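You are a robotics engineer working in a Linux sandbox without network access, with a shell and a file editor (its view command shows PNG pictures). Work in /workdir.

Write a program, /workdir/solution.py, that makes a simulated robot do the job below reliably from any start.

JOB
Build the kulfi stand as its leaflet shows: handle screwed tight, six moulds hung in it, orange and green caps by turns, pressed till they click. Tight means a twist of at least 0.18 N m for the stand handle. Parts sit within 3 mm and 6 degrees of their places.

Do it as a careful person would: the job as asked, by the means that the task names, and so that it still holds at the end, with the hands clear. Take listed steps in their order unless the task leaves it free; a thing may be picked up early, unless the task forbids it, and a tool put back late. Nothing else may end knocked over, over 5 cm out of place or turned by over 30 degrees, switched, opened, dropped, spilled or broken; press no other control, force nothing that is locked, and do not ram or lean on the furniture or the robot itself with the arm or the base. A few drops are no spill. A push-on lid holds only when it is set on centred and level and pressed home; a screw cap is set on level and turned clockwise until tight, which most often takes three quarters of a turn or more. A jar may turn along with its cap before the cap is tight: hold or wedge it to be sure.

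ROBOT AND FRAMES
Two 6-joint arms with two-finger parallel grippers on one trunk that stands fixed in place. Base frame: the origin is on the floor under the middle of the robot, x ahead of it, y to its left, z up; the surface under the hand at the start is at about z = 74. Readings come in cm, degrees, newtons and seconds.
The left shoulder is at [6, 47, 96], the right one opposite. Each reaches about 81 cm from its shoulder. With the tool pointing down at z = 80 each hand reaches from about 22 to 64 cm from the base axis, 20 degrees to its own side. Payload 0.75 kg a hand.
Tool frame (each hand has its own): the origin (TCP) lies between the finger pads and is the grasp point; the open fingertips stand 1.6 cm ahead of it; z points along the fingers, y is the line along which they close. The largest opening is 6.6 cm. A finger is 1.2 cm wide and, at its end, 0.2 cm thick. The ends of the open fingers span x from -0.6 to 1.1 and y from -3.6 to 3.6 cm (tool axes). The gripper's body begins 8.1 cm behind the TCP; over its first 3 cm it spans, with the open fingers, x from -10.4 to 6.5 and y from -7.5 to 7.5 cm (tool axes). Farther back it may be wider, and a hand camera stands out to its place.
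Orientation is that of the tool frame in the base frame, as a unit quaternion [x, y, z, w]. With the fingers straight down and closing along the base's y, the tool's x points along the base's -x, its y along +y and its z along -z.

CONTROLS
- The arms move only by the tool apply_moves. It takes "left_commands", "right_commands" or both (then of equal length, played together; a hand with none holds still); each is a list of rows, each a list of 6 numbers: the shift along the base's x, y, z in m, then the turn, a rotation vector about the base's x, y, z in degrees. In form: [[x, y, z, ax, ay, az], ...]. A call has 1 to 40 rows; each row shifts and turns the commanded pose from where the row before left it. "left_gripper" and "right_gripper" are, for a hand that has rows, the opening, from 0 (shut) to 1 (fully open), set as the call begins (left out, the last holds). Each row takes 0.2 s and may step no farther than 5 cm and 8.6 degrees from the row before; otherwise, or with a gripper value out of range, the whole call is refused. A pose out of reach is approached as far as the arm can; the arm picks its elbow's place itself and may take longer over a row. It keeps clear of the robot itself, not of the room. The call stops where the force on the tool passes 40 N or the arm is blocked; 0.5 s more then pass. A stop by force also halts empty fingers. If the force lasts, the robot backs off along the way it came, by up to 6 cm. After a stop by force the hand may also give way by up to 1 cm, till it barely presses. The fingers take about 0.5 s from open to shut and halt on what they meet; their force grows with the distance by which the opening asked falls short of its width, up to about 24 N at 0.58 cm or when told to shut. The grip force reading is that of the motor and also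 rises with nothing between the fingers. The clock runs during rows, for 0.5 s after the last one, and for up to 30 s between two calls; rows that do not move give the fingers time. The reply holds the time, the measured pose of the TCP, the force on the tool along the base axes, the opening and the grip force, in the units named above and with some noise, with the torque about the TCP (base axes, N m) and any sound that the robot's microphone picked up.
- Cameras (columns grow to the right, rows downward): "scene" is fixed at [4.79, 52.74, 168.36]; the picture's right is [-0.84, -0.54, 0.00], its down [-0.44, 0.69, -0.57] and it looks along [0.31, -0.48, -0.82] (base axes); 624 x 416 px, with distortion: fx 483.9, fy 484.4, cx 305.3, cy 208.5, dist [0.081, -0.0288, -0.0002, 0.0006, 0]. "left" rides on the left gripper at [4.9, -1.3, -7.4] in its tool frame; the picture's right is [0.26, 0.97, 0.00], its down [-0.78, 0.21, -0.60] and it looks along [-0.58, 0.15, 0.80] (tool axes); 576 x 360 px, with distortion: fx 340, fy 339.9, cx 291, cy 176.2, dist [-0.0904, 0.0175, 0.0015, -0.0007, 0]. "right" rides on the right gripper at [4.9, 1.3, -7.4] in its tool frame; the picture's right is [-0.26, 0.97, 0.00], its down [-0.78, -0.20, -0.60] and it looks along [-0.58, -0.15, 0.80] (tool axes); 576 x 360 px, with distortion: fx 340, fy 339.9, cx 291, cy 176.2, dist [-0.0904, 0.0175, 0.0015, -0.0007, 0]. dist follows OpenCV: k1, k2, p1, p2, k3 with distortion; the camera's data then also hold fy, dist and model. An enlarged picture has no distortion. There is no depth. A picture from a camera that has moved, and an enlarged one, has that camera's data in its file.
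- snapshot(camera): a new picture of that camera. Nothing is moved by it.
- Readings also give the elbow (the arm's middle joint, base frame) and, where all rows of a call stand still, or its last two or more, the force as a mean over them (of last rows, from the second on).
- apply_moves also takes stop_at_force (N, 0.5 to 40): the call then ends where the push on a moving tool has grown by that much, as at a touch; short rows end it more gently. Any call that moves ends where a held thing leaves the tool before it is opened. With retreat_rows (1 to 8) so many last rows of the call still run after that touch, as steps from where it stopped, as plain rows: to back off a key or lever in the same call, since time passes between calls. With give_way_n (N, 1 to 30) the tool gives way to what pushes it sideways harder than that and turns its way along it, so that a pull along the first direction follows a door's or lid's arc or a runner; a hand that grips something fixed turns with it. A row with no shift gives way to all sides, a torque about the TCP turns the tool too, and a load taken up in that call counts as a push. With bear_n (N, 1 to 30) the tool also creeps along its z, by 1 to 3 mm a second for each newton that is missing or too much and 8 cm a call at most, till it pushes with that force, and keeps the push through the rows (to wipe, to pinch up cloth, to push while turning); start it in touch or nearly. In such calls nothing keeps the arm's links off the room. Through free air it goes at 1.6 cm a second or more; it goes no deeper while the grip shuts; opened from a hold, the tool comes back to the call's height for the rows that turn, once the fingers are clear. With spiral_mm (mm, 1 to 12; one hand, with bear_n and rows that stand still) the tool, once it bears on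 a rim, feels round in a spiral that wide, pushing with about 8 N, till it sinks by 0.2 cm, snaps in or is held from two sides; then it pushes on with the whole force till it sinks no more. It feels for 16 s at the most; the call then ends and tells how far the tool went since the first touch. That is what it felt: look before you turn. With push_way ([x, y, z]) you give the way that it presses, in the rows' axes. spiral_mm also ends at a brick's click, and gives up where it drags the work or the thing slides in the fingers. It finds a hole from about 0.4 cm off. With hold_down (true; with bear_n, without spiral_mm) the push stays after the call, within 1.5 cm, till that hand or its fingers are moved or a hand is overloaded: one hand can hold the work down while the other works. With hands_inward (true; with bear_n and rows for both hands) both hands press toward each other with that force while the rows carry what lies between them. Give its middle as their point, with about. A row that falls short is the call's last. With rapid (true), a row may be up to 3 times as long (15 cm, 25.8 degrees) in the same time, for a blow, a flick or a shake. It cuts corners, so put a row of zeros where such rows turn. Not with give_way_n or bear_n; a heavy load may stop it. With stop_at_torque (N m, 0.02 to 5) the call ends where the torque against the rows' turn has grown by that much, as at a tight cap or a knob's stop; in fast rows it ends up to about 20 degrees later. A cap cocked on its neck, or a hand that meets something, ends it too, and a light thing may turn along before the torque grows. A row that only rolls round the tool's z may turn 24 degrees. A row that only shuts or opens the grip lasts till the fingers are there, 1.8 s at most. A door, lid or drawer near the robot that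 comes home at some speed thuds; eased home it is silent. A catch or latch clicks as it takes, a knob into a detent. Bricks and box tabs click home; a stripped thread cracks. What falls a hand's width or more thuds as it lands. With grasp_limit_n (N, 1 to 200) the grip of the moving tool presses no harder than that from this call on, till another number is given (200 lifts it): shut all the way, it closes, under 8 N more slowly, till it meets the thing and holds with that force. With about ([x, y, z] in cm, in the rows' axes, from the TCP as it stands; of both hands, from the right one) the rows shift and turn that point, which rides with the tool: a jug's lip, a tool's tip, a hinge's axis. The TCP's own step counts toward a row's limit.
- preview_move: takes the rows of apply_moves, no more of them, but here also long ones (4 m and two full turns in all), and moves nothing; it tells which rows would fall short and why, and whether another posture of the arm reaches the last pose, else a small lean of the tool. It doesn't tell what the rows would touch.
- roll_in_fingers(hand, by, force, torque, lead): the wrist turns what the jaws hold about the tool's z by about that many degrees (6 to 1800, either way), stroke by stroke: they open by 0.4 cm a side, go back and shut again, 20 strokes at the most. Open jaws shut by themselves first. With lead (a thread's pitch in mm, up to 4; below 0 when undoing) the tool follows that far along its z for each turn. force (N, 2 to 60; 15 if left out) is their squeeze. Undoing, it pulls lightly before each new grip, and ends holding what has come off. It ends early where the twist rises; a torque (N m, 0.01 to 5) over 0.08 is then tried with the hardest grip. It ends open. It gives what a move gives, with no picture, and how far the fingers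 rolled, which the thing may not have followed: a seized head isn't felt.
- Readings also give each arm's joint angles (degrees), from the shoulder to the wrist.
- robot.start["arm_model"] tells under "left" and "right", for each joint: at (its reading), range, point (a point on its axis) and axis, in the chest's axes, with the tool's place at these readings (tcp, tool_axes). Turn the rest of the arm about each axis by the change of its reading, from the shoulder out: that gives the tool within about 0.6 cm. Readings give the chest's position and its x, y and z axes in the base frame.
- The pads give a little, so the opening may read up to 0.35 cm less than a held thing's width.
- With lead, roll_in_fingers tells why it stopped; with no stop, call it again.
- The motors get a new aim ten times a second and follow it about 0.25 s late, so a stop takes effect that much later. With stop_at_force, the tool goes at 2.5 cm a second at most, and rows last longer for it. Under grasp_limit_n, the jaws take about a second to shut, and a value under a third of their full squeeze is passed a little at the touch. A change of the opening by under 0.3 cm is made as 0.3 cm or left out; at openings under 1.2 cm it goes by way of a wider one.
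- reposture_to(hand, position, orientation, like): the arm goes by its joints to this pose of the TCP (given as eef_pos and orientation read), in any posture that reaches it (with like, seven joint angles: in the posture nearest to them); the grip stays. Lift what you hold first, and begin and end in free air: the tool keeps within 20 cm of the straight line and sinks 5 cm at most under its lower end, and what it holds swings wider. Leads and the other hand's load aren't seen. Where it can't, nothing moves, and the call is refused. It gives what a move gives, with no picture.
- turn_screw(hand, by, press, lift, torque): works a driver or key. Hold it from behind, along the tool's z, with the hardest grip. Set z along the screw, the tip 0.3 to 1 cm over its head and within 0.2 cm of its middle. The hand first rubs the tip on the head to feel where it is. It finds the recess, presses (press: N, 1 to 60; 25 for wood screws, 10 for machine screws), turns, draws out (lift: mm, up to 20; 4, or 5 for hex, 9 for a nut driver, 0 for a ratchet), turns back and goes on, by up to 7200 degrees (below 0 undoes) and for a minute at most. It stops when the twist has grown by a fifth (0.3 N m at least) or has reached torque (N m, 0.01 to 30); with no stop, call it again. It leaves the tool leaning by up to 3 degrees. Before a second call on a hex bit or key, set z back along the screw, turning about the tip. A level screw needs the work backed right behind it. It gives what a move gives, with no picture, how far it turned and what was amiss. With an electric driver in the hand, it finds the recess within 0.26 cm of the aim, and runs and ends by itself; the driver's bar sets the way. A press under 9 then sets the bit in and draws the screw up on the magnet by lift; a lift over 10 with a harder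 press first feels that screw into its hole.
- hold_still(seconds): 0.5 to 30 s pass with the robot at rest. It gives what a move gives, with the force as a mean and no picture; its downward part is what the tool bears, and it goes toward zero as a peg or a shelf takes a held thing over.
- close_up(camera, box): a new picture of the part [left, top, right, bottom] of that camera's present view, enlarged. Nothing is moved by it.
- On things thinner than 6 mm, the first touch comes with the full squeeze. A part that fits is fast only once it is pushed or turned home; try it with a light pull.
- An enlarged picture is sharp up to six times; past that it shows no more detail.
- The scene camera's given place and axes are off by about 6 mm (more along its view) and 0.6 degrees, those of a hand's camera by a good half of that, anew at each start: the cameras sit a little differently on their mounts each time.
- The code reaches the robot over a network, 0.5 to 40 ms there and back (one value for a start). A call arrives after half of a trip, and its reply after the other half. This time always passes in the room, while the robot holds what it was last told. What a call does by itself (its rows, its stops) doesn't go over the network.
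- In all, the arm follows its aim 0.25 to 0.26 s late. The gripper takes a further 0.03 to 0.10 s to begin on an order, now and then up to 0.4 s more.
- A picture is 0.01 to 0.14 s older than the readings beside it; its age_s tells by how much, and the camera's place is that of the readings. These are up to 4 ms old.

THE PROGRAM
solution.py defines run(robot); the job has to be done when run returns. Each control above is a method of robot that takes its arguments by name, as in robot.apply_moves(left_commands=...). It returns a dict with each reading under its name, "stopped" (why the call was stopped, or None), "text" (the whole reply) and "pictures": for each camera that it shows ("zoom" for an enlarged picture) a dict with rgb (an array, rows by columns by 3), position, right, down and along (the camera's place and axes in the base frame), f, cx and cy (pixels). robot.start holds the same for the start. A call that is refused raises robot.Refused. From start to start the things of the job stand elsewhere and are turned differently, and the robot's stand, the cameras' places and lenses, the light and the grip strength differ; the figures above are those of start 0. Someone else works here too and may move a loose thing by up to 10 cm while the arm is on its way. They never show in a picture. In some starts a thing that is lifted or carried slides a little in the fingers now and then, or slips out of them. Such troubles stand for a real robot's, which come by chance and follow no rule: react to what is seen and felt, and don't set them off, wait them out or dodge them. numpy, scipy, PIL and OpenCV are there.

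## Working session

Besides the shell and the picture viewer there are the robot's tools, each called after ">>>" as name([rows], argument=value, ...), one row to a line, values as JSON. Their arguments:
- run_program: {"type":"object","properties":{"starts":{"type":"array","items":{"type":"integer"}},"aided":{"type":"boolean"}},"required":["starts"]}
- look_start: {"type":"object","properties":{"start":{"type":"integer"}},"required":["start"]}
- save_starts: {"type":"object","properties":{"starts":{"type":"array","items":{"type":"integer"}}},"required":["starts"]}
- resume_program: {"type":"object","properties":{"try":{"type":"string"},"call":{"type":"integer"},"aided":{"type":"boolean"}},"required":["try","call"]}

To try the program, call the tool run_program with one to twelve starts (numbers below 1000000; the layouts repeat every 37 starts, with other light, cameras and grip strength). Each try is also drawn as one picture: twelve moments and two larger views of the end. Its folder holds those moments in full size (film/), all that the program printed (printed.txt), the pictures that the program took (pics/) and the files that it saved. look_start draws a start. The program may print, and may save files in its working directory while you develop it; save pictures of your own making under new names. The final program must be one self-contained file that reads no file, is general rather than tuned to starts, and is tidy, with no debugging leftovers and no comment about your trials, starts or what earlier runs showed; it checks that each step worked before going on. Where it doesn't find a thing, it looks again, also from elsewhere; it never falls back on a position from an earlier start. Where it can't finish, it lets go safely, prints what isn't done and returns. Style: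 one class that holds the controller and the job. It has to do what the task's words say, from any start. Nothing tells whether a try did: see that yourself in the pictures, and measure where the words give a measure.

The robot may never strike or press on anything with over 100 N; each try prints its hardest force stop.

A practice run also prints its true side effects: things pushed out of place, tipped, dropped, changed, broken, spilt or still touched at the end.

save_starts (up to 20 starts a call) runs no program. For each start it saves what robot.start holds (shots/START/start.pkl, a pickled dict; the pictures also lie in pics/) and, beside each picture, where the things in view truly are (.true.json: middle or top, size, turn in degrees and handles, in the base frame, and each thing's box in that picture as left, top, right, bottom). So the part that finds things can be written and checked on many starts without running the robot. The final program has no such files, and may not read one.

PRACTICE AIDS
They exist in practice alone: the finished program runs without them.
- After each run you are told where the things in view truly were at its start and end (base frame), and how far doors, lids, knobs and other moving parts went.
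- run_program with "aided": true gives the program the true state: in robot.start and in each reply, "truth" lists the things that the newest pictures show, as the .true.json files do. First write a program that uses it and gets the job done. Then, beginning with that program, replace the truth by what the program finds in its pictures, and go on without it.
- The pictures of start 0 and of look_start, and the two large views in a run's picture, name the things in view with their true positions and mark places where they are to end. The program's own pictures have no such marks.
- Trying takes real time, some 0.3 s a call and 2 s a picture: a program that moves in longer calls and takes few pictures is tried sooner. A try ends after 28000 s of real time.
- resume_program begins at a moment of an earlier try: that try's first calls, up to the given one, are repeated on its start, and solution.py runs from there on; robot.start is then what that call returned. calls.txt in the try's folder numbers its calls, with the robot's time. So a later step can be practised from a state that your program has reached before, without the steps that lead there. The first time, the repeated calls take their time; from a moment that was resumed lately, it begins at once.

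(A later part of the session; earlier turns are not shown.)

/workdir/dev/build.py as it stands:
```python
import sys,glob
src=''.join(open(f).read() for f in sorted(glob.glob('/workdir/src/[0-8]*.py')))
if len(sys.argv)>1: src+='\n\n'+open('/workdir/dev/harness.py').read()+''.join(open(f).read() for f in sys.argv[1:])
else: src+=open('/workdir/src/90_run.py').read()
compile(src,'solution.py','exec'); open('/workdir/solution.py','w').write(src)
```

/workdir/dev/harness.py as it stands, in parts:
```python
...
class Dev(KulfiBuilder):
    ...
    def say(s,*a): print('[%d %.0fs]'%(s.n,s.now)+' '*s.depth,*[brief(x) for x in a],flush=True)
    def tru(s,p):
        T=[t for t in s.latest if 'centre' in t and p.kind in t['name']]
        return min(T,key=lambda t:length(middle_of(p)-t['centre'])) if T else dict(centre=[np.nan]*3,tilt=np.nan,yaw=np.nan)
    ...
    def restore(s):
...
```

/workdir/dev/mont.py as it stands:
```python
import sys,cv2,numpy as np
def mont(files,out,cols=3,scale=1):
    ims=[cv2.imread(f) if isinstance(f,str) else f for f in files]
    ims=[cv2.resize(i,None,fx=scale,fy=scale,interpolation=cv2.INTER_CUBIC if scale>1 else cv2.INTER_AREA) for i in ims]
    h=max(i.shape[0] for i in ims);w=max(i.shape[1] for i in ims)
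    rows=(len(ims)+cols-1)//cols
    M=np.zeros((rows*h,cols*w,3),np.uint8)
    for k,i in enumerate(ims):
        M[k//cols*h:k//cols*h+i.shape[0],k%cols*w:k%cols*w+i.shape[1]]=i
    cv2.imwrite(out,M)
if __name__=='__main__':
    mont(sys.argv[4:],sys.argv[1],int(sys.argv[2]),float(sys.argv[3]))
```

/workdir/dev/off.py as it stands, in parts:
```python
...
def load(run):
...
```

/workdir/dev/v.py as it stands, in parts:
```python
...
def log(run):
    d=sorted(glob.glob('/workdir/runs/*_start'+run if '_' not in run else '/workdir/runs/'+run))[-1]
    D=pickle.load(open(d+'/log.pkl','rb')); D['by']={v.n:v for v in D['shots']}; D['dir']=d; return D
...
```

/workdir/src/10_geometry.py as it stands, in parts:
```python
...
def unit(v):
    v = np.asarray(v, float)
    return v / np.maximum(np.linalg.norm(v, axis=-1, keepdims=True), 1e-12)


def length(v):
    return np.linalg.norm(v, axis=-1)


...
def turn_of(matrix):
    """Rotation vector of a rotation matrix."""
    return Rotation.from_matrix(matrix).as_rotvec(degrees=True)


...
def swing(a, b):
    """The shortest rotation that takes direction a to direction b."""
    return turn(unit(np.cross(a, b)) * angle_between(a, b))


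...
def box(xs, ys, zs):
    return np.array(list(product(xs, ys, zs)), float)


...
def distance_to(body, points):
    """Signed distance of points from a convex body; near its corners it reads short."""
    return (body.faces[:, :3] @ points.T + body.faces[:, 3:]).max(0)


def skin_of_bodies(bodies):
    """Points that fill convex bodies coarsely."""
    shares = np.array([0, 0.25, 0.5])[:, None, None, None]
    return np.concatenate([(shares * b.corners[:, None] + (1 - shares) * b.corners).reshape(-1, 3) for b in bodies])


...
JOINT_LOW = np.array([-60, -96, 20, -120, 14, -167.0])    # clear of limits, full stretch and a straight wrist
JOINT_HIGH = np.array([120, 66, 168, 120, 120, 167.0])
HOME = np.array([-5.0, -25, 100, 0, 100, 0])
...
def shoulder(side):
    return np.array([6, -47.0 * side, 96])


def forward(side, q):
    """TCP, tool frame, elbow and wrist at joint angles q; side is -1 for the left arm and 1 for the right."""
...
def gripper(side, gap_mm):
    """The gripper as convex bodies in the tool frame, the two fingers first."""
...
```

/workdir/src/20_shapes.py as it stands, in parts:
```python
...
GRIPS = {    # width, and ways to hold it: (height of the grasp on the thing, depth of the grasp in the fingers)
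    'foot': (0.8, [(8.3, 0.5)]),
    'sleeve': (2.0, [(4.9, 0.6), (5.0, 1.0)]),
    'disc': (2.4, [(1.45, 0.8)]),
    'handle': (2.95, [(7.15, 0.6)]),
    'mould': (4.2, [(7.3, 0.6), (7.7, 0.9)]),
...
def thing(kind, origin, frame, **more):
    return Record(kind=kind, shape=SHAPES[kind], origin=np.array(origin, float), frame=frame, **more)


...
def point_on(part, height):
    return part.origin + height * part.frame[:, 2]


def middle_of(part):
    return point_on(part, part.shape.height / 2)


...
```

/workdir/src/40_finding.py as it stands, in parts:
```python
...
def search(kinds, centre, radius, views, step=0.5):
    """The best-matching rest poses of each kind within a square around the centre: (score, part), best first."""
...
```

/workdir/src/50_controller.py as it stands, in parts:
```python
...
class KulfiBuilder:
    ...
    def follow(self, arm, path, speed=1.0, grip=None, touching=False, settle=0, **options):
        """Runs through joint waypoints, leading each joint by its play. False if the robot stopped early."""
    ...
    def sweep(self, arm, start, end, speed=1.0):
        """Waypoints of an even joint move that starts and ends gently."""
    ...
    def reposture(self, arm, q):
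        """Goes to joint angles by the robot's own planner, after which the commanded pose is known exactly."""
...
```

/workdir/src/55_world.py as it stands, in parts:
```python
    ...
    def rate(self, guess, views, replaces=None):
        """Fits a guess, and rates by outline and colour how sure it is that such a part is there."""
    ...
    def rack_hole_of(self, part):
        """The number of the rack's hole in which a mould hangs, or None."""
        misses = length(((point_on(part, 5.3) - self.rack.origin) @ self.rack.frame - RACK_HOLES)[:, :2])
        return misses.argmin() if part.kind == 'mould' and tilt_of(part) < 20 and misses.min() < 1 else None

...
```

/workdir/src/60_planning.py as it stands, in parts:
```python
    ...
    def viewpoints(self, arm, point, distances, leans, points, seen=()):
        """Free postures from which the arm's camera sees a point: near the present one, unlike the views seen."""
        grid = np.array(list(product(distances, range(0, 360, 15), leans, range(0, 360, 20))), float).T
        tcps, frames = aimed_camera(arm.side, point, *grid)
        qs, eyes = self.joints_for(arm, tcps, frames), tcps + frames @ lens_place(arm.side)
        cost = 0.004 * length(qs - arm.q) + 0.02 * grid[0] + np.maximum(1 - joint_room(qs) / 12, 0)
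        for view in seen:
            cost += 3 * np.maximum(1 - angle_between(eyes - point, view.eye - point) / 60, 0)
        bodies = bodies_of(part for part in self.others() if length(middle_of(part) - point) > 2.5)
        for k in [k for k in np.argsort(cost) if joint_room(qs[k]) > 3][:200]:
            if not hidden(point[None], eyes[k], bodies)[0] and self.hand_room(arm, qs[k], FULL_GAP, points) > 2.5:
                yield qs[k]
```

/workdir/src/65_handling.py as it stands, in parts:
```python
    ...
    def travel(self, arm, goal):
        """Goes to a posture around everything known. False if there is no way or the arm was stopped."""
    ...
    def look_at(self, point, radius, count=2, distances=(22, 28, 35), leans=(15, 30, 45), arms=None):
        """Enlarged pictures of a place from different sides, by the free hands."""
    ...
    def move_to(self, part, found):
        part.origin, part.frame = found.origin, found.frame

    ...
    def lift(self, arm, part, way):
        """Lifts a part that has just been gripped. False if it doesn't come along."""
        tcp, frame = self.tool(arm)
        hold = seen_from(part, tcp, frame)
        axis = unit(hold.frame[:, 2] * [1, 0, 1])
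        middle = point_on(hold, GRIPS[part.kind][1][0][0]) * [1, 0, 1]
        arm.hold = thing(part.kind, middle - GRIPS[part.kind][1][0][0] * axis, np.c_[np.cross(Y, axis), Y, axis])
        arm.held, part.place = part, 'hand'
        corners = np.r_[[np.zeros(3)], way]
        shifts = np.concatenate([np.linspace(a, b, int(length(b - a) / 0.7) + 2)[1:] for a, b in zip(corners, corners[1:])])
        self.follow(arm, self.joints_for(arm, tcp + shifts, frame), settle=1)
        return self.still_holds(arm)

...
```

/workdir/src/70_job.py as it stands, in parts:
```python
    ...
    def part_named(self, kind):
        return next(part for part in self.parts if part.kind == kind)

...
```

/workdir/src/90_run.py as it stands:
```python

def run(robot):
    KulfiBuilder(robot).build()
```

View /workdir/tmp/a.png

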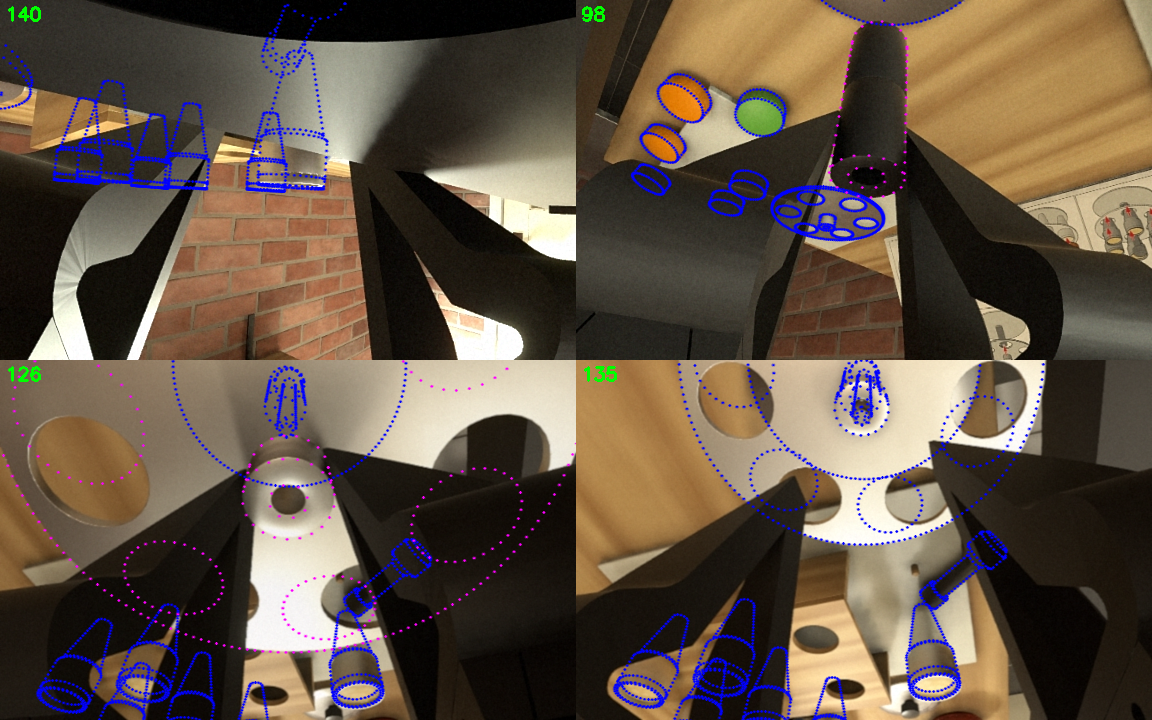

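```bash
cd /workdir; python3 - <<'E'
p='src/60_planning.py'; s=open(p).read()
s=s.replace("FULL_GAP, points) > 2.5","FULL_GAP, points) > 2.3")
open(p,'w').write(s)
p='src/65_handling.py'; s=open(p).read()
s=s.replace('''        axis = unit(hold.frame[:, 2] * [1, 0, 1])
        middle = point_on(hold, GRIPS[part.kind][1][0][0]) * [1, 0, 1]
        arm.hold = thing(part.kind, middle - GRIPS[part.kind][1][0][0] * axis, np.c_[np.cross(Y, axis), Y, axis])
''','''        axis = hold.frame[:, 2]
        arm.hold = thing(part.kind, hold.origin * [1, 0, 1], swing(axis, unit(axis * [1, 0, 1])) @ hold.frame)
''')
open(p,'w').write(s)
E
cat > dev/x4.py <<'E'
def experiment(d):
    at=d.restore()
    for p in [d.part_named(k) for k in('foot','sleeve','disc','handle','orange cap','green cap')]+[p for p in d.parts if p.kind=='mould' and d.rack_hole_of(p) is None]:
        r={'foot':7.5,'disc':7,'orange cap':2.8,'green cap':2.8,'sleeve':3.8}.get(p.kind,5)
        V=d.look_at(middle_of(p),r,3,(24,32,40),(62,72))+d.look_at(middle_of(p),r,2,(24,32),(20,40))
        d.say(p.kind,d.tru(p).get('size'),[v.n for v in V].__repr__()); d.move_to(p,d.rate(p,V,p))
E
python3 dev/build.py dev/x4.py
```

```text
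(no output)
```

>>> resume_program(try="011_start1", call=85, aided=true)

```text
start 1: the program ran to its end; ended at 370 s after 92 calls; force stops 1, the hardest at 40 N; side effects: tiffin lid was pushed out of place; lunch napkin was pushed out of place; picture: runs/012_start1/film.png
truly, at the start (base frame, cm): kulfi stand foot middle [34.2, -8.6, 79.1], turned 2.0 degrees; black sleeve middle [55.6, 7.4, 76.9], turned -61.0 degrees; holed disc middle [50.5, -35.1, 75.8], turned -88.0 degrees; kulfi mould middle [41.4, 32.8, 79.1], turned 159.0 degrees; kulfi mould middle [45.0, 25.0, 79.5], turned 90.0 degrees; kulfi mould middle [53.0, 25.0, 79.5], turned 90.0 degrees; kulfi mould middle [28.3, 22.6, 79.1], turned 53.0 degrees; kulfi mould middle [45.0, 17.0, 79.5], turned 90.0 degrees; kulfi mould middle [53.0, 17.0, 79.5], turned 90.0 degrees; stand handle middle [24.0, 17.6, 75.7], turned 129.0 degrees; orange cap middle [24.5, -25.7, 75.3], turned -92.0 degrees; green cap middle [26.6, -46.3, 75.5], turned 120.0 degrees; orange cap middle [25.3, -35.6, 75.4], turned 98.0 degrees; green cap middle [31.2, -21.7, 75.3], turned 5.0 degrees; orange cap middle [37.0, -35.4, 75.6], turned 92.0 degrees; green cap middle [37.2, -43.2, 75.6], turned 92.0 degrees
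truly, at the end (base frame, cm): kulfi stand foot middle [28.1, -0.3, 79.1], turned 19.0 degrees; black sleeve middle [55.6, 7.4, 76.9], turned -61.0 degrees; holed disc middle [50.5, -35.1, 75.8], turned -88.0 degrees; kulfi mould middle [45.4, 43.4, 76.5], turned 137.0 degrees; kulfi mould middle [46.1, 36.4, 79.5], turned 96.0 degrees; kulfi mould middle [54.1, 37.4, 79.5], turned 102.0 degrees; kulfi mould middle [22.9, 33.8, 76.1], turned -82.0 degrees; kulfi mould middle [47.0, 28.6, 79.5], turned 85.0 degrees; kulfi mould middle [54.9, 29.3, 79.5], turned 96.0 degrees; stand handle middle [22.5, 19.4, 75.3], turned 140.0 degrees; orange cap middle [24.5, -25.7, 75.3], turned -92.0 degrees; green cap middle [26.6, -46.3, 75.5], turned 120.0 degrees; orange cap middle [25.3, -35.6, 75.4], turned 98.0 degrees; green cap middle [31.2, -21.7, 75.3], turned 5.0 degrees; orange cap middle [37.0, -35.4, 75.6], turned 92.0 degrees; green cap middle [37.2, -43.2, 75.6], turned 92.0 degrees
```

```bash
cd /workdir; ./p 1
```

```text
/workdir/runs/012_start1
[85 138s] RESTORED /workdir/runs/011_start1/ck_85_foot.pkl
[92 157s] look_at [28.22  0.02 79.58] 7.50 3 [24, 32, 40] [62, 72] = [pic88, pic90, pic92]
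[96 166s] look_at [28.22  0.02 79.58] 7.50 2 [24, 32] [20, 40] = [pic94, pic96]
[96 166s] foot [15.20, 15.20, 10.20] [88, 90, 92, 94, 96]
[96 166s] rate = foot[28.34 -0.15 79.26] t0.1 s0.80 r1.89 d0.02 off[0.24 0.15 0.16] tilt0
[97 169s] STOPPED apply_moves stopped in row 11 (left hand): the arm was blocked (hand on something outside); the commanded pose is now the measured one
[97 169s] travel left [   8.32   55.13   40.71   37.91   87.46 -119.27] = False
[105 191s] look_at [55.73  7.79 77.  ] 3.80 3 [24, 32, 40] [62, 72] = [pic100, pic103, pic105]
[110 206s] look_at [55.73  7.79 77.  ] 3.80 2 [24, 32] [20, 40] = [pic107, pic110]
[110 206s] sleeve [2.00, 2.00, 5.80] [100, 103, 105, 107, 110]
[110 206s] rate = sleeve[55.76  7.85 76.96] t0.2 s0.83 r1.38 d0.02 off[0.16 0.45 0.06] tilt0
[117 228s] look_at [ 50.87 -34.66  76.07] 7 3 [24, 32, 40] [62, 72] = [pic112, pic115, pic117]
[121 233s] look_at [ 50.87 -34.66  76.07] 7 2 [24, 32] [20, 40] = [pic119, pic121]
[121 233s] disc [17.60, 17.60, 2.00] [112, 115, 117, 119, 121]
[121 233s] rate = disc[ 50.81 -34.68  76.08] t0.5 s0.77 r1.83 d0.01 off[0.31 0.42 0.28] tilt0
[122 238s] STOPPED apply_moves stopped in row 19 (left hand): the force on the tool passed its limit at 40 N (the readings are from after the stop); the commanded pose is now the measured one
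[122 238s] travel left [  5.53  14.33 139.33  53.99  63.64 -97.89] = False
[129 260s] look_at [24.05 17.85 76.02] 5 3 [24, 32, 40] [62, 72] = [pic124, pic126, pic129]
[134 274s] look_at [24.05 17.85 76.02] 5 2 [24, 32] [20, 40] = [pic131, pic134]
[134 274s] handle [2.90, 2.90, 8.40] [124, 126, 129, 131, 134]
[134 274s] rate = handle[23.24 19.01 76.1 ] t89.2 s0.12 r0.26 d0.03 off[ 0.64 -0.39  0.8 ] tilt86
[140 290s] look_at [ 37.32 -35.1   75.91] 2.80 3 [24, 32, 40] [62, 72] = [pic136, pic138, pic140]
[144 296s] look_at [ 37.32 -35.1   75.91] 2.80 2 [24, 32] [20, 40] = [pic142, pic144]
[144 296s] orange cap [4.80, 4.80, 1.60] [136, 138, 140, 142, 144]
[144 296s] rate = orange cap[ 37.32 -35.08  76.01] t0.6 s0.91 r1.64 d0.02 off[0.32 0.32 0.41] tilt0
[151 315s] look_at [ 31.42 -21.31  75.6 ] 2.80 3 [24, 32, 40] [62, 72] = [pic147, pic149, pic151]
[155 324s] look_at [ 31.42 -21.31  75.6 ] 2.80 2 [24, 32] [20, 40] = [pic153, pic155]
[155 324s] green cap [4.80, 4.80, 1.60] [147, 149, 151, 153, 155]
[155 324s] rate = green cap[ 31.38 -21.3   75.73] t12.4 s0.91 r1.64 d0.01 off[0.18 0.4  0.43] tilt13
[161 340s] look_at [41.42 33.12 79.18] 5 3 [24, 32, 40] [62, 72] = [pic157, pic159, pic161]
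[165 346s] look_at [41.42 33.12 79.18] 5 2 [24, 32] [20, 40] = [pic163, pic165]
[165 346s] mould [4.20, 4.20, 8.60] [157, 159, 161, 163, 165]
[165 346s] rate = mould[41.36 33.68 78.61] t1.8 s0.09 r0.19 d0.02 off[-4.74 -2.72 -0.89] tilt0
[173 362s] look_at [28.38 22.86 79.3 ] 5 3 [24, 32, 40] [62, 72] = [pic168, pic170, pic173]
[177 370s] look_at [28.38 22.86 79.3 ] 5 2 [24, 32] [20, 40] = [pic175, pic177]
[177 370s] mould [4.20, 4.20, 8.60] [168, 170, 173, 175, 177]
[177 370s] rate = mould[29.25 23.68 80.63] t1.4 s0.15 r0.00 d0.04 off[  6.35 -10.12   4.53] tilt90
[177 370s] real 208 s, cpu 11 s
```

```bash
cd /workdir; cat > dev/c.py <<'E'
from v import *
D=log(sys.argv[1])
for c in D['calls']:
    if int(sys.argv[2])<=c['n']<=int(sys.argv[3]) and 'left_eef_pos' in c['reply']:
        h=sys.argv[4] if len(sys.argv)>4 else 'left'; k=int(h=='right'); r=c['reply']
        print(c['n'],r['time_s'],c['kw'],'aim',c['aims'][k],'q',c['qs'][k],r[h+'_eef_pos'],'F',r[h+'_contact_force'],'g',r[h+'_finger_gap'])
E
python3 dev/c.py 1 86 99; python3 dev/c.py 1 108 124; grep -n "" runs/012_start1/calls.txt | sed -n '97p;122p' | cut -c1-300; ls runs/012_start1/film
```

```text
86 142.9 {} aim [ -4.89 -26.19 100.22  -0.   100.19  -0.06] q [ -5.17 -25.18 100.47   0.24  99.68  -0.07] [29.35, 49.03, 113.4] F [3.2, 0.0, 1.9] g 6.6
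87 147.1 {} aim [ 32.39  29.99  97.25  53.45  73.18 -71.45] q [ 32.15  30.08  98.39  53.21  72.92 -71.72] [32.73, 12.12, 87.67] F [-2.7, 3.2, 0.5] g 6.6
89 152.6 {} aim [ 102.88   52.7    79.37  -75.88   91.74 -101.67] q [  83.01   42.49   75.22  -28.26   91.55 -100.39] [20.58, 5.89, 84.78] F [-0.4, -1.1, 1.4] g 6.6
91 156.9 {} aim [ 103.86   48.83   88.77  -77.97   81.42 -136.92] q [  75.64   54.44   63.47  -25.03  109.89 -120.72] [23.73, 9.82, 82.65] F [-1.1, 7.0, 0.4] g 6.6
93 161.7 {} aim [  83.44   44.69   46.42  -36.34   94.6  -122.46] q [  42.28   45.73   52.26   34.36  106.85 -112.42] [33.83, 7.09, 93.63] F [-2.4, 2.6, -1.9] g 6.6
95 166.3 {} aim [  77.69   51.35   33.15  -26.49   99.21 -141.82] q [ 31.12  68.18  29.29  59.64 125.28 -97.58] [39.21, 10.49, 91.0] F [-7.8, 4.7, 0.6] g 6.6
97 169.3 {} aim [   8.27   52.49   41.03   37.24   86.82 -119.87] q [ 10.75  57.5   75.48  99.4  111.94 -82.49] [48.83, 20.24, 93.92] F [-2.9, 0.9, 5.4] g 6.6
98 174.0 {} aim [ 10.75  57.5   75.48  99.4  111.94 -82.49] q [ 11.77  57.95  73.13  96.72 112.66 -83.67] [48.11, 19.5, 93.81] F [-5.6, 1.7, 2.6] g 6.6
99 175.9 {'right_gripper': 1.0} aim [ 10.75  57.5   75.48  99.4  111.94 -82.49] q [ 11.77  57.95  73.13  96.72 112.66 -83.67] [48.11, 19.5, 93.81] F [-6.2, 0.1, 1.9] g 6.6
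108 201.6 {} aim [ 33.97  32.69  73.48  12.13  58.92 -19.8 ] q [ 34.65  35.32  68.49  11.62  67.14 -20.5 ] [48.81, 12.9, 90.46] F [-4.6, 3.9, -1.1] g 6.6
109 206.0 {} aim [ 52.54  53.22  37.1  -19.8   77.44 114.6 ] q [ 52.15  49.69  44.33 -16.15  71.82 111.35] [47.99, 1.58, 90.08] F [-4.6, 6.6, -0.7] g 6.6
111 209.4 {} aim [ 52.54  53.22  37.1  -19.8   77.44 114.6 ] q [ 52.24  49.66  44.4  -16.39  71.65 111.42] [48.0, 1.53, 90.11] F [-4.1, 4.9, 0.1] g 6.6
113 214.1 {} aim [ -5.13 -26.27 100.38   0.39 100.51  -0.15] q [ -4.45 -23.32  97.61   2.28 105.48  -1.66] [28.58, 47.99, 114.06] F [3.9, -0.6, 1.5] g 6.6
114 220.2 {} aim [ -5.13 -26.27 100.38   0.39 100.51  -0.15] q [ -4.48 -23.32  97.64   2.28 105.46  -1.69] [28.58, 48.0, 114.05] F [3.4, 0.2, 2.7] g 6.6
116 228.2 {} aim [ -5.13 -26.27 100.38   0.39 100.51  -0.15] q [ -4.48 -23.32  97.64   2.28 105.46  -1.69] [28.58, 48.0, 114.05] F [4.3, 0.3, 1.6] g 6.6
118 230.0 {} aim [ -5.13 -26.27 100.38   0.39 100.51  -0.15] q [ -4.48 -23.32  97.64   2.28 105.46  -1.69] [28.58, 48.0, 114.05] F [4.2, -0.8, 2.2] g 6.6
120 233.2 {} aim [ -5.13 -26.27 100.38   0.39 100.51  -0.15] q [ -4.48 -23.32  97.64   2.28 105.46  -1.69] [28.58, 48.0, 114.05] F [3.1, -0.9, 1.8] g 6.6
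122 237.7 {} aim [  5.79  14.44 139.74  54.03  62.94 -97.82] q [  8.1   10.55 133.91  46.11  69.26 -87.55] [26.27, 30.5, 86.68] F [-2.5, 0.3, 5.5] g 6.53
123 242.7 {} aim [  8.1   10.55 133.91  46.11  69.26 -87.55] q [  8.04  10.62 133.86  45.98  69.33 -87.51] [26.27, 30.55, 86.66] F [-1.7, 0.2, 4.8] g 6.55
97:97 169.3 s apply_moves
122:122 237.7 s apply_moves
00_0s.png
01_17s.png
02_36s.png
03_54s.png
04_73s.png
05_125s.png
06_153s.png
07_185s.png
08_220s.png
09_263s.png
10_315s.png
11_370s.png
```

View /workdir/runs/012_start1/film.png

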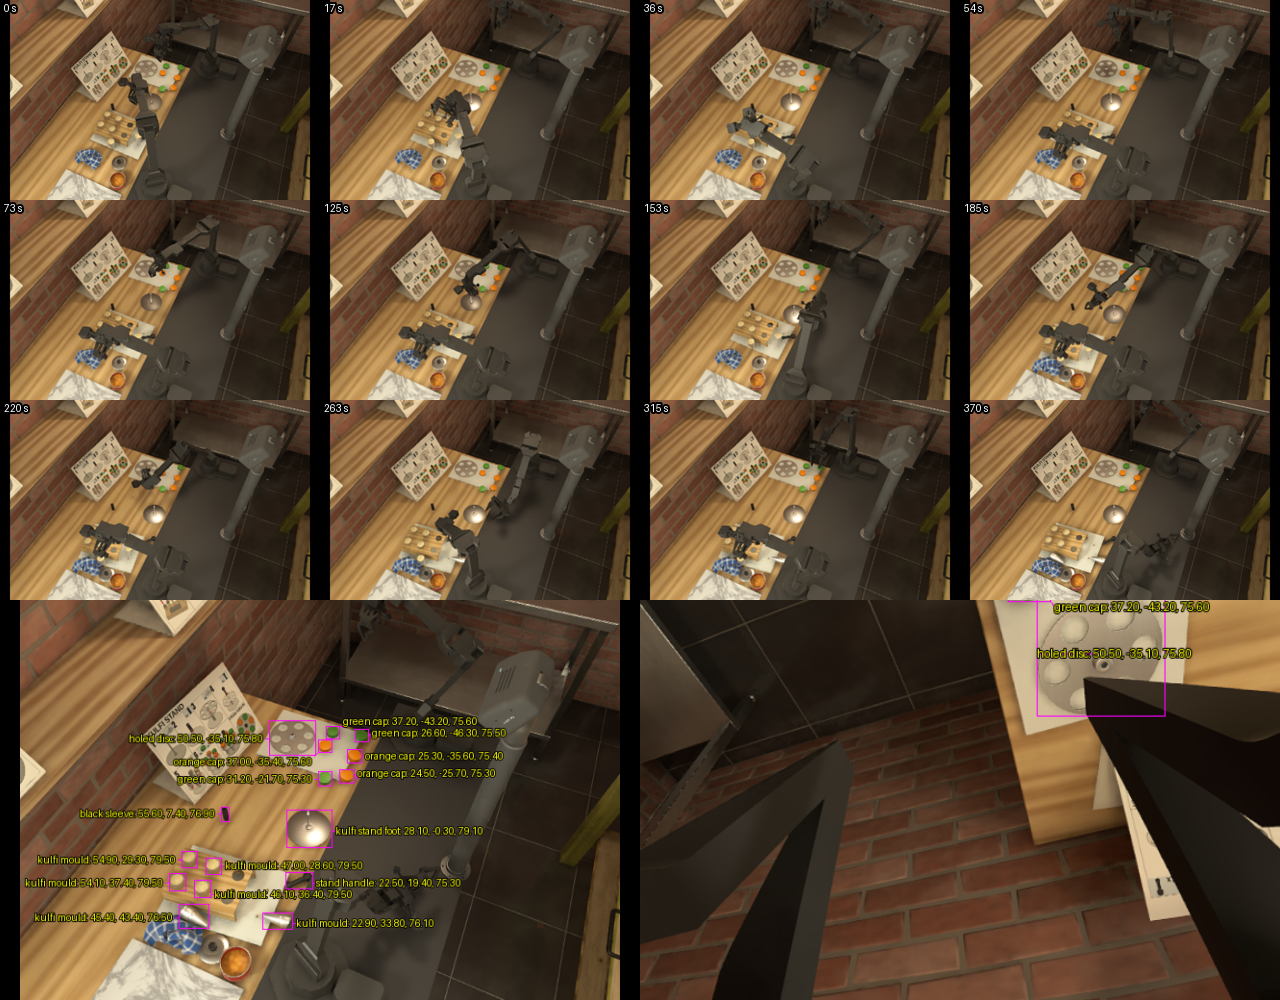

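```bash
cd /workdir; python3 - <<'E'
import sys; sys.path.insert(0,'dev')
from v import *
D=log('1')
for c in D['calls']:
    if c['n'] in (89,91,97): print(c['reply']['text'][:420],'\n--',list(c['reply'])[:40] if c['n']==89 else '')
print([(j['range']) for j in D['start']['arm_model']['left']['joints']] if 'arm_model' in D['start'] else pickle.load(open('shots/0/start.pkl','rb'))['arm_model']['left'])
E
cat > dev/x5.py <<'E'
def experiment(d):
    at=d.restore(); arm=d.left
    d.follow(arm,d.sweep(arm,arm.q,HOME),settle=1)
    def preview(q):
        path=d.sweep(arm,arm.aim,np.array(q,float)); tcps,frames=forward(arm.side,np.r_[[arm.aim],path])[:2]
        rows=[[*(s/100),*turn_of(b@a.T)] for s,a,b in zip(np.diff(tcps,axis=0),frames,frames[1:])]
        r=d.robot.preview_move(left_commands=rows[:40]); print(q,len(rows),forward(-1,np.array(q,float))[3],list(r),r['text'][:330])
    for q in ([60,40,80,0,60,0],[80,50,80,-30,90,-100],[90,50,80,-30,90,-100],[103,52,79,-76,91,-101],[90,20,80,0,80,0],[100,0,100,0,80,0],[80,60,40,0,80,0],[70,60,40,-90,90,0],[10,10,160,0,20,0],[20,30,150,60,60,-90],[20,66,100,90,90,-90],[20,0,100,115,115,160]):
        preview(q)
E
python3 dev/build.py dev/x5.py
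```

```text
time_s: 152.6
left_eef_pos: [20.58, 5.89, 84.78]
left_orientation: [0.936, -0.083, 0.198, -0.278]
left_contact_force: [-0.4, -1.1, 1.4]
left_ft_torque: [-0.09, 0.04, -0.03]
left_finger_gap: 6.6
left_gripper_force: 0.0
left_joint angles: [83.0, 42.6, 0.0, 75.2, -28.4, 91.5, -100.4]
left_elbow: [9.01, 22.5, 114.11]
left hand out of reach, approached as far as the arm can: row 24 (row 24: the arm would meet the robot's  
-- ['stopped', 'text', 'time_s', 'left_eef_pos', 'left_orientation', 'left_contact_force', 'left_ft_torque', 'left_finger_gap', 'left_gripper_force', 'left_joint angles', 'left_elbow', 'left hand out of reach, approached as far as the arm can', 'right_eef_pos', 'right_orientation', 'right_contact_force', 'right_ft_torque', 'right_finger_gap', 'right_gripper_force', 'right_joint angles', 'right_elbow', "left joints allow a turn about the tool's z of", 'chest position', 'chest axes']
time_s: 156.9
left_eef_pos: [23.73, 9.82, 82.65]
left_orientation: [0.881, -0.142, 0.048, -0.448]
left_contact_force: [-1.1, 7.0, 0.4]
left_ft_torque: [-0.18, -0.02, -0.02]
left_finger_gap: 6.6
left_gripper_force: 0.0
left_joint angles: [75.7, 54.5, 0.0, 63.5, -25.0, 109.8, -120.7]
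left_elbow: [12.89, 19.99, 108.6]
left hand out of reach, approached as far as the arm can: row 18 (row 18: the arm would meet the robot' 
-- 
time_s: 169.3
left_eef_pos: [48.83, 20.24, 93.92]
left_orientation: [-0.301, -0.476, 0.811, -0.158]
left_contact_force: [-2.9, 0.9, 5.4]
left_ft_torque: [0.12, -0.04, 0.11]
left_finger_gap: 6.6
left_gripper_force: 0.1
left_joint angles: [10.8, 57.6, 0.0, 75.4, 99.3, 111.9, -82.5]
left_elbow: [34.01, 41.71, 107.09]
right_eef_pos: [29.37, -49.14, 113.53]
right_orientation: [0.046, 0.998, 0.001, 0.042]
right_contact_for 
-- Traceback (most recent call last):
  File "<stdin>", line 6, in <module>
KeyError: 'joints'
```

>>> resume_program(try="011_start1", call=85)

```text
start 1: the program ran to its end; ended at 140 s after 13 calls; force stops 0; side effects: none; picture: runs/013_start1/film.png
truly, at the start (base frame, cm): kulfi stand foot middle [34.2, -8.6, 79.1], turned 2.0 degrees; black sleeve middle [55.6, 7.4, 76.9], turned -61.0 degrees; holed disc middle [50.5, -35.1, 75.8], turned -88.0 degrees; kulfi mould middle [41.4, 32.8, 79.1], turned 159.0 degrees; kulfi mould middle [45.0, 25.0, 79.5], turned 90.0 degrees; kulfi mould middle [53.0, 25.0, 79.5], turned 90.0 degrees; kulfi mould middle [28.3, 22.6, 79.1], turned 53.0 degrees; kulfi mould middle [45.0, 17.0, 79.5], turned 90.0 degrees; kulfi mould middle [53.0, 17.0, 79.5], turned 90.0 degrees; stand handle middle [24.0, 17.6, 75.7], turned 129.0 degrees; orange cap middle [24.5, -25.7, 75.3], turned -92.0 degrees; green cap middle [26.6, -46.3, 75.5], turned 120.0 degrees; orange cap middle [25.3, -35.6, 75.4], turned 98.0 degrees; green cap middle [31.2, -21.7, 75.3], turned 5.0 degrees; orange cap middle [37.0, -35.4, 75.6], turned 92.0 degrees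; green cap middle [37.2, -43.2, 75.6], turned 92.0 degrees
truly, at the end (base frame, cm): kulfi stand foot middle [28.1, -0.3, 79.1], turned 19.0 degrees; black sleeve middle [55.6, 7.4, 76.9], turned -61.0 degrees; holed disc middle [50.5, -35.1, 75.8], turned -88.0 degrees; kulfi mould middle [41.4, 32.8, 79.1], turned 159.0 degrees; kulfi mould middle [45.0, 25.0, 79.5], turned 90.0 degrees; kulfi mould middle [53.0, 25.0, 79.5], turned 90.0 degrees; kulfi mould middle [28.3, 22.6, 79.1], turned 53.0 degrees; kulfi mould middle [45.0, 17.0, 79.5], turned 90.0 degrees; kulfi mould middle [53.0, 17.0, 79.5], turned 90.0 degrees; stand handle middle [24.0, 17.6, 75.7], turned 129.0 degrees; orange cap middle [24.5, -25.7, 75.3], turned -92.0 degrees; green cap middle [26.6, -46.3, 75.5], turned 120.0 degrees; orange cap middle [25.3, -35.6, 75.4], turned 98.0 degrees; green cap middle [31.2, -21.7, 75.3], turned 5.0 degrees; green cap middle [37.2, -43.2, 75.6], turned 92.0 degrees; mould board middle [40.5, 21.0, 77.4], turned -90.0 degrees
```

```bash
cd /workdir; W=520 ./p 1
```

```text
/workdir/runs/013_start1
[85 138s] RESTORED /workdir/runs/011_start1/ck_85_foot.pkl
[60, 40, 80, 0, 60, 0] 17 [ 30.93   3.82 100.12] ['stopped', 'text', 'left hand would fall short', 'pictures'] left hand would fall short: row 15, 16, 17 (row 15: the arm would meet the other arm; short by 3.4 cm and 3.0 degrees; no clear posture reaches the last pose from here; it does with the tool turned by [-13.0, -7.0, 0.0] degrees about the base axes)
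[80, 50, 80, -30, 90, -100] 28 [14.65 -2.06 91.4 ] ['stopped', 'text', 'left hand would fall short', 'pictures'] left hand would fall short: row 19, 20, 21, 22, 23, 24, 25, 26, 27, 28 (row 19: the arm would meet the other arm; short by 1.6 cm and 5.0 degrees; no clear posture reaches the last pose from here)
[90, 50, 80, -30, 90, -100] 29 [ 6.   -2.82 91.4 ] ['stopped', 'text', 'left hand would fall short', 'pictures'] left hand would fall short: row 18, 19, 20, 21, 22, 23, 24, 25, 26, 27, 28, 29 (row 18: the arm would meet the other arm; short by 1.3 cm and 4.0 degrees; no clear posture reaches the last pose from here)
[103, 52, 79, -76, 91, -101] 33 [-5.24 -1.69 90.06] ['stopped', 'text', 'left hand would fall short', 'pictures'] left hand would fall short: row 20, 21, 22, 23, 24, 25, 26, 27, 28, 29, 30, 31, 32, 33 (row 20: the arm would meet the other arm; short by 2.1 cm and 7.0 degrees; no clear posture reaches the last pose from here)
[90, 20, 80, 0, 80, 0] 18 [  6.     1.56 116.93] ['stopped', 'text', 'left hand would fall short', 'pictures'] left hand would fall short: row 13, 14, 15, 16, 17, 18 (row 13: the arm would meet the other arm; short by 2.1 cm and 3.0 degrees; another posture of the arm reaches the last pose)
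[100, 0, 100, 0, 80, 0] 16 [ -0.17  12.   120.79] ['stopped', 'text', 'every row is in reach', 'pictures'] every row is in reach
[80, 60, 40, 0, 80, 0] 23 [ 16.16 -10.64 100.59] ['stopped', 'text', 'left hand would fall short', 'pictures'] left hand would fall short: row 17, 18, 19, 20, 21, 22, 23 (row 17: the arm would meet the other arm; short by 0.8 cm and 1.0 degrees; no clear posture reaches the last pose from here)
[70, 60, 40, -90, 90, 0] 18 [ 26.02  -8.   100.59] ['stopped', 'text', 'left hand would fall short', 'pictures'] left hand would fall short: row 15, 16, 17, 18 (row 15: the arm would meet the other arm; short by 4.6 cm and 7.0 degrees; no clear posture reaches the last pose from here)
[10, 10, 160, 0, 20, 0] 13 [22.08 44.16 94.96] ['stopped', 'text', 'left hand would fall short', 'pictures'] left hand would fall short: row 12, 13 (row 12: the arm would meet the robot's body; short by 2.4 cm and 1.0 degrees; no clear posture reaches the last pose from here)
[20, 30, 150, 60, 60, -90] 14 [24.98 40.09 88.98] ['stopped', 'text', 'left hand would fall short', 'pictures'] left hand would fall short: row 12, 13, 14 (row 12: the arm would meet the robot's body; short by 2.4 cm and 2.0 degrees; no clear posture reaches the last pose from here)
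[20, 66, 100, 90, 90, -90] 17 [40.87 34.31 73.61] ['stopped', 'text', 'every row is in reach', 'pictures'] every row is in reach
[20, 0, 100, 115, 115, 160] 25 [ 39.4   34.84 120.79] ['stopped', 'text', 'every row is in reach', 'pictures'] every row is in reach
[86 140s] real 2 s, cpu 1 s
```

```bash
cd /workdir
cat > dev/x5.py <<'E'
def experiment(d):
    at=d.restore(); arm=d.left; d.travel(d.right,HOME); d.reposture(arm,HOME)
    rng=np.random.default_rng(0); out=[]
    while len(out)<700:
        q=rng.uniform(JOINT_LOW,JOINT_HIGH); tcp,f,e,w=forward(-1,q)
        if not(76<tcp[2]<115 and w[2]>78 and 5<tcp[0]<45 and -15<tcp[1]<65 and f[2,2]<.3): continue
        path=d.sweep(arm,arm.aim,q); tcps,frames=forward(arm.side,np.r_[[arm.aim],path])[:2]
        rows=[[*(s/100),*turn_of(b@a.T)] for s,a,b in zip(np.diff(tcps,axis=0),frames,frames[1:])]
        if len(rows)>40: continue
        out.append((path,d.robot.preview_move(left_commands=rows)['text']))
    pickle.dump(out,open('previews.pkl','wb'))
E
python3 dev/build.py dev/x5.py
```

```text
(no output)
```

>>> resume_program(try="011_start1", call=85)

```text
start 1: the program ran to its end; ended at 145 s after 702 calls; force stops 0; side effects: none; picture: runs/014_start1/film.png
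truly, at the start (base frame, cm): kulfi stand foot middle [34.2, -8.6, 79.1], turned 2.0 degrees; black sleeve middle [55.6, 7.4, 76.9], turned -61.0 degrees; holed disc middle [50.5, -35.1, 75.8], turned -88.0 degrees; kulfi mould middle [41.4, 32.8, 79.1], turned 159.0 degrees; kulfi mould middle [45.0, 25.0, 79.5], turned 90.0 degrees; kulfi mould middle [53.0, 25.0, 79.5], turned 90.0 degrees; kulfi mould middle [28.3, 22.6, 79.1], turned 53.0 degrees; kulfi mould middle [45.0, 17.0, 79.5], turned 90.0 degrees; kulfi mould middle [53.0, 17.0, 79.5], turned 90.0 degrees; stand handle middle [24.0, 17.6, 75.7], turned 129.0 degrees; orange cap middle [24.5, -25.7, 75.3], turned -92.0 degrees; green cap middle [26.6, -46.3, 75.5], turned 120.0 degrees; orange cap middle [25.3, -35.6, 75.4], turned 98.0 degrees; green cap middle [31.2, -21.7, 75.3], turned 5.0 degrees; orange cap middle [37.0, -35.4, 75.6], turned 92.0 degrees; green cap middle [37.2, -43.2, 75.6], turned 92.0 degrees
truly, at the end (base frame, cm): kulfi stand foot middle [28.1, -0.3, 79.1], turned 19.0 degrees; black sleeve middle [55.6, 7.4, 76.9], turned -61.0 degrees; holed disc middle [50.5, -35.1, 75.8], turned -88.0 degrees; kulfi mould middle [41.4, 32.8, 79.1], turned 159.0 degrees; kulfi mould middle [45.0, 25.0, 79.5], turned 90.0 degrees; kulfi mould middle [53.0, 25.0, 79.5], turned 90.0 degrees; kulfi mould middle [28.3, 22.6, 79.1], turned 53.0 degrees; kulfi mould middle [45.0, 17.0, 79.5], turned 90.0 degrees; kulfi mould middle [53.0, 17.0, 79.5], turned 90.0 degrees; stand handle middle [24.0, 17.6, 75.7], turned 129.0 degrees; orange cap middle [24.5, -25.7, 75.3], turned -92.0 degrees; green cap middle [26.6, -46.3, 75.5], turned 120.0 degrees; orange cap middle [25.3, -35.6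, 75.4], turned 98.0 degrees; green cap middle [31.2, -21.7, 75.3], turned 5.0 degrees; orange cap middle [37.0, -35.4, 75.6], turned 92.0 degrees; green cap middle [37.2, -43.2, 75.6], turned 92.0 degrees
```

```bash
cd /workdir; ./p 1; cat > dev/t11.py <<'E'
from off import *
import re,collections
P=pickle.load(open(sorted(glob.glob('/workdir/runs/*/previews.pkl'))[-1],'rb'))
C=collections.Counter(); bad=[]; good=[]
for path,t in P:
    m=re.search(r'\(row (\d+): ([^;]*);',t)
    if not m: C[t[:40]]+=1; good+=list(path[::2]); continue
    C[m[2]]+=1; k=int(m[1])-1; good+=list(path[:k:2]); bad.append((m[2],path[k]))
print(C)
def feat(q):
    tcp,f,e,w=forward(-1,q); c=np.concatenate([b.corners for b in gripper(-1,66)])@f.T+tcp
    return c[:,0].min(),length((c-shoulder(-1))[:,:2]).min(),length(c[:,:2]).min(),length(w[:2])
for why,q in sorted(bad,key=lambda b:(b[0],-feat(b[1])[0]))[:0]: print(why,q,np.array(feat(q)))
for why in C:
    B=[q for w,q in bad if w==why]
    if not B: continue
    F=np.array([feat(q) for q in B]); print(why,len(B))
    near=F[:,1]<F[:,2]
    for sel,col in((near,1),(~near,2)):
        for k in np.flatnonzero(sel)[np.argsort(-F[sel,col])][:7]: print('   ',B[k].round(),F[k],forward(-1,B[k])[0],forward(-1,B[k])[3])
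E
python3 dev/t11.py
```

```text
/workdir/runs/014_start1
[85 138s] RESTORED /workdir/runs/011_start1/ck_85_foot.pkl
[87 144s] real 63 s, cpu 3 s
Counter({'every row is in reach': 514, "the arm would meet the robot's body": 184, "the arm can't take that pose from this posture": 2})
the arm would meet the robot's body 184
    [ 60.  34. 118. -28.  78.  19.] [16.85 21.34 23.45 28.6 ] [25.21 31.93 79.29] [23.76 15.92 91.18]
    [ 35.  14. 142.  66.  63. -27.] [13.04 18.67 22.25 42.1 ] [15.05 20.72 85.13] [26.77 32.5  96.27]
    [ 80.  13. 147. -87.  67.  15.] [ 5.4  18.01 19.29 26.29] [28.54 25.69 88.09] [10.07 24.28 95.62]
    [ 70.  28. 143. -79.  52. 144.] [ 9.54 17.42 22.94 28.36] [28.45 30.78 77.14] [14.39 24.43 89.87]
    [  64.   41.  137. -103.  102.  -74.] [12.9  16.24 25.25 29.76] [36.27 29.04 89.  ] [17.31 24.21 84.83]
    [ 73.   3. 146. -33.  40.  82.] [ 7.82 16.17 23.15 27.83] [19.05 28.04 81.31] [12.7  24.76 99.99]
    [ 12.  51. 121.  40.  90.  13.] [16.03 16.01 33.31 54.55] [19.17 31.03 78.43] [36.71 40.35 80.75]
    [ 45.  25. 119.  58.  62.   6.] [17.33 28.1  20.73 38.38] [19.66 12.54 83.12] [31.56 21.84 96.24]
    [ 65.  15. 134. -74.  37. -43.] [12.11 23.95 20.61 27.92] [31.2  21.06 82.43] [18.4 21.  97.8]
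    [ 89.  12. 143. -79.  68. -43.] [ 2.21 18.31 18.28 23.19] [24.82 22.72 88.61] [ 6.57 22.24 96.77]
    [ 42.  28. 145.  84.  95. -49.] [ 5.36 18.26 18.08 39.27] [ 8.44 18.3  91.41] [23.32 31.59 90.04]
    [  70.   27.  123.  -34.   67. -114.] [ 7.42 19.03 17.46 23.06] [23.95 27.41 79.44] [17.47 15.06 93.77]
    [ 54.  57.  95. 100.  68. 161.] [15.47 35.46 17.27 33.27] [19.71 -3.3  76.04] [30.8  12.58 81.02]
    [ 73.  20. 125. -46.  72. -46.] [ 9.27 22.37 17.17 21.75] [26.61 26.12 85.21] [15.52 15.23 97.79]
the arm can't take that pose from this posture 2
    [-41. -75. 132.  -5. 103. -39.] [-0.31  1.24 40.93 45.72] [  8.31  51.11 107.29] [  4.27  45.52 126.06]
    [ -7. -80. 137.   8.  89.  21.] [-2.43  1.09 39.32 46.75] [ 14.22  45.22 106.95] [  2.96  46.65 123.41]
```

```bash
cd /workdir; cat >> dev/t11.py <<'E'
print('----')
S=skin_of_bodies(gripper(-1,66)); S=S[::5]
def pts(q):
    tcp,f,e,w=forward(-1,q); return np.r_[S@f.T+tcp,[w]]
B=np.array([pts(q) for w,q in bad if 'body' in w]); G=np.array([pts(q) for q in good if forward(-1,q)[0][2]<100 and forward(-1,q)[0][0]<38]); print(B.shape,G.shape)
def inside(P,xb,zb,rc,zc,r0):
    r=length((P-shoulder(-1))[...,:2])
    return np.minimum(np.minimum(np.maximum(P[...,0]-xb,P[...,2]-zb),np.maximum(r-rc,P[...,2]-zc)),np.maximum(length(P[...,:2])-r0,P[...,2]-104)).min(1)
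res=[]
for xb,zb,rc,zc,r0 in product((0,14,17,20),(80,86,92,98),(12,15,18),(82,90,104),(0,18,22)):
    b=inside(B,xb,zb,rc,zc,r0); m=np.sort(b)[-3]; res.append(((inside(G[::3],xb,zb,rc,zc,r0)<m).mean(),m,b.max(),xb,zb,rc,zc,r0))
for r in sorted(res)[:8]: print(np.array(r))
E
python3 dev/t11.py | sed -n '/----/,$p'
```

```text
----
(184, 636, 3) (1531, 636, 3)
[  0.35   3.56   9.05  14.    80.    12.   104.     0.  ]
[  0.35   3.5    9.05  17.    80.    12.   104.     0.  ]
[  0.36   3.5    9.05  20.    80.    12.   104.     0.  ]
[  0.41   3.5    9.05  14.    86.    12.   104.     0.  ]
[  0.43   3.5    9.05  17.    86.    12.   104.     0.  ]
[  0.45   3.5    9.05  14.    80.    12.   104.    18.  ]
[  0.45   3.5    9.05  17.    80.    12.   104.    18.  ]
[  0.46   3.5    9.05  14.    92.    12.   104.     0.  ]
```

```bash
cd /workdir; cat > dev/t12.py <<'E'
exec(open('/workdir/dev/t11.py').read().split("def feat")[0])
xs=np.arange(-10,40,1.);ys=np.arange(-20,70,1.);zs=np.array([72,76,80,84,88,92,96,100,104,110.])
P=box(xs,ys,zs); free=np.zeros(len(P),bool)
for q in good:
    tcp,f,e,w=forward(-1,q)
    if tcp[0]>40: continue
    i=np.flatnonzero(~free&(length(P-(tcp+w)/2)<17)); L=(P[i]-tcp)@f
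    for b in gripper(-1,66): free[i[distance_to(b,L)<0.3]]=True
F=free.reshape(len(xs),len(ys),-1); ims=[]
for k,z in enumerate(zs):
    im=cv2.resize(np.uint8(F[::-1,::-1,k]*200+30),None,fx=4,fy=4,interpolation=cv2.INTER_NEAREST); im=cv2.cvtColor(im,cv2.COLOR_GRAY2BGR)
    for x in(0,10,20,30): cv2.line(im,(0,(39-x)*4),(360,(39-x)*4),(255,0,0))
    for y in(0,20,47): cv2.line(im,((69-y)*4,0),((69-y)*4,200),(0,0,255))
    cv2.putText(im,str(z),(5,15),0,.5,(0,160,0),2); ims.append(im)
mont(ims,'/workdir/tmp/a.png',3)
E
rm -f tmp/a.png; python3 dev/t12.py
```

```text
Counter({'every row is in reach': 514, "the arm would meet the robot's body": 184, "the arm can't take that pose from this posture": 2})
```

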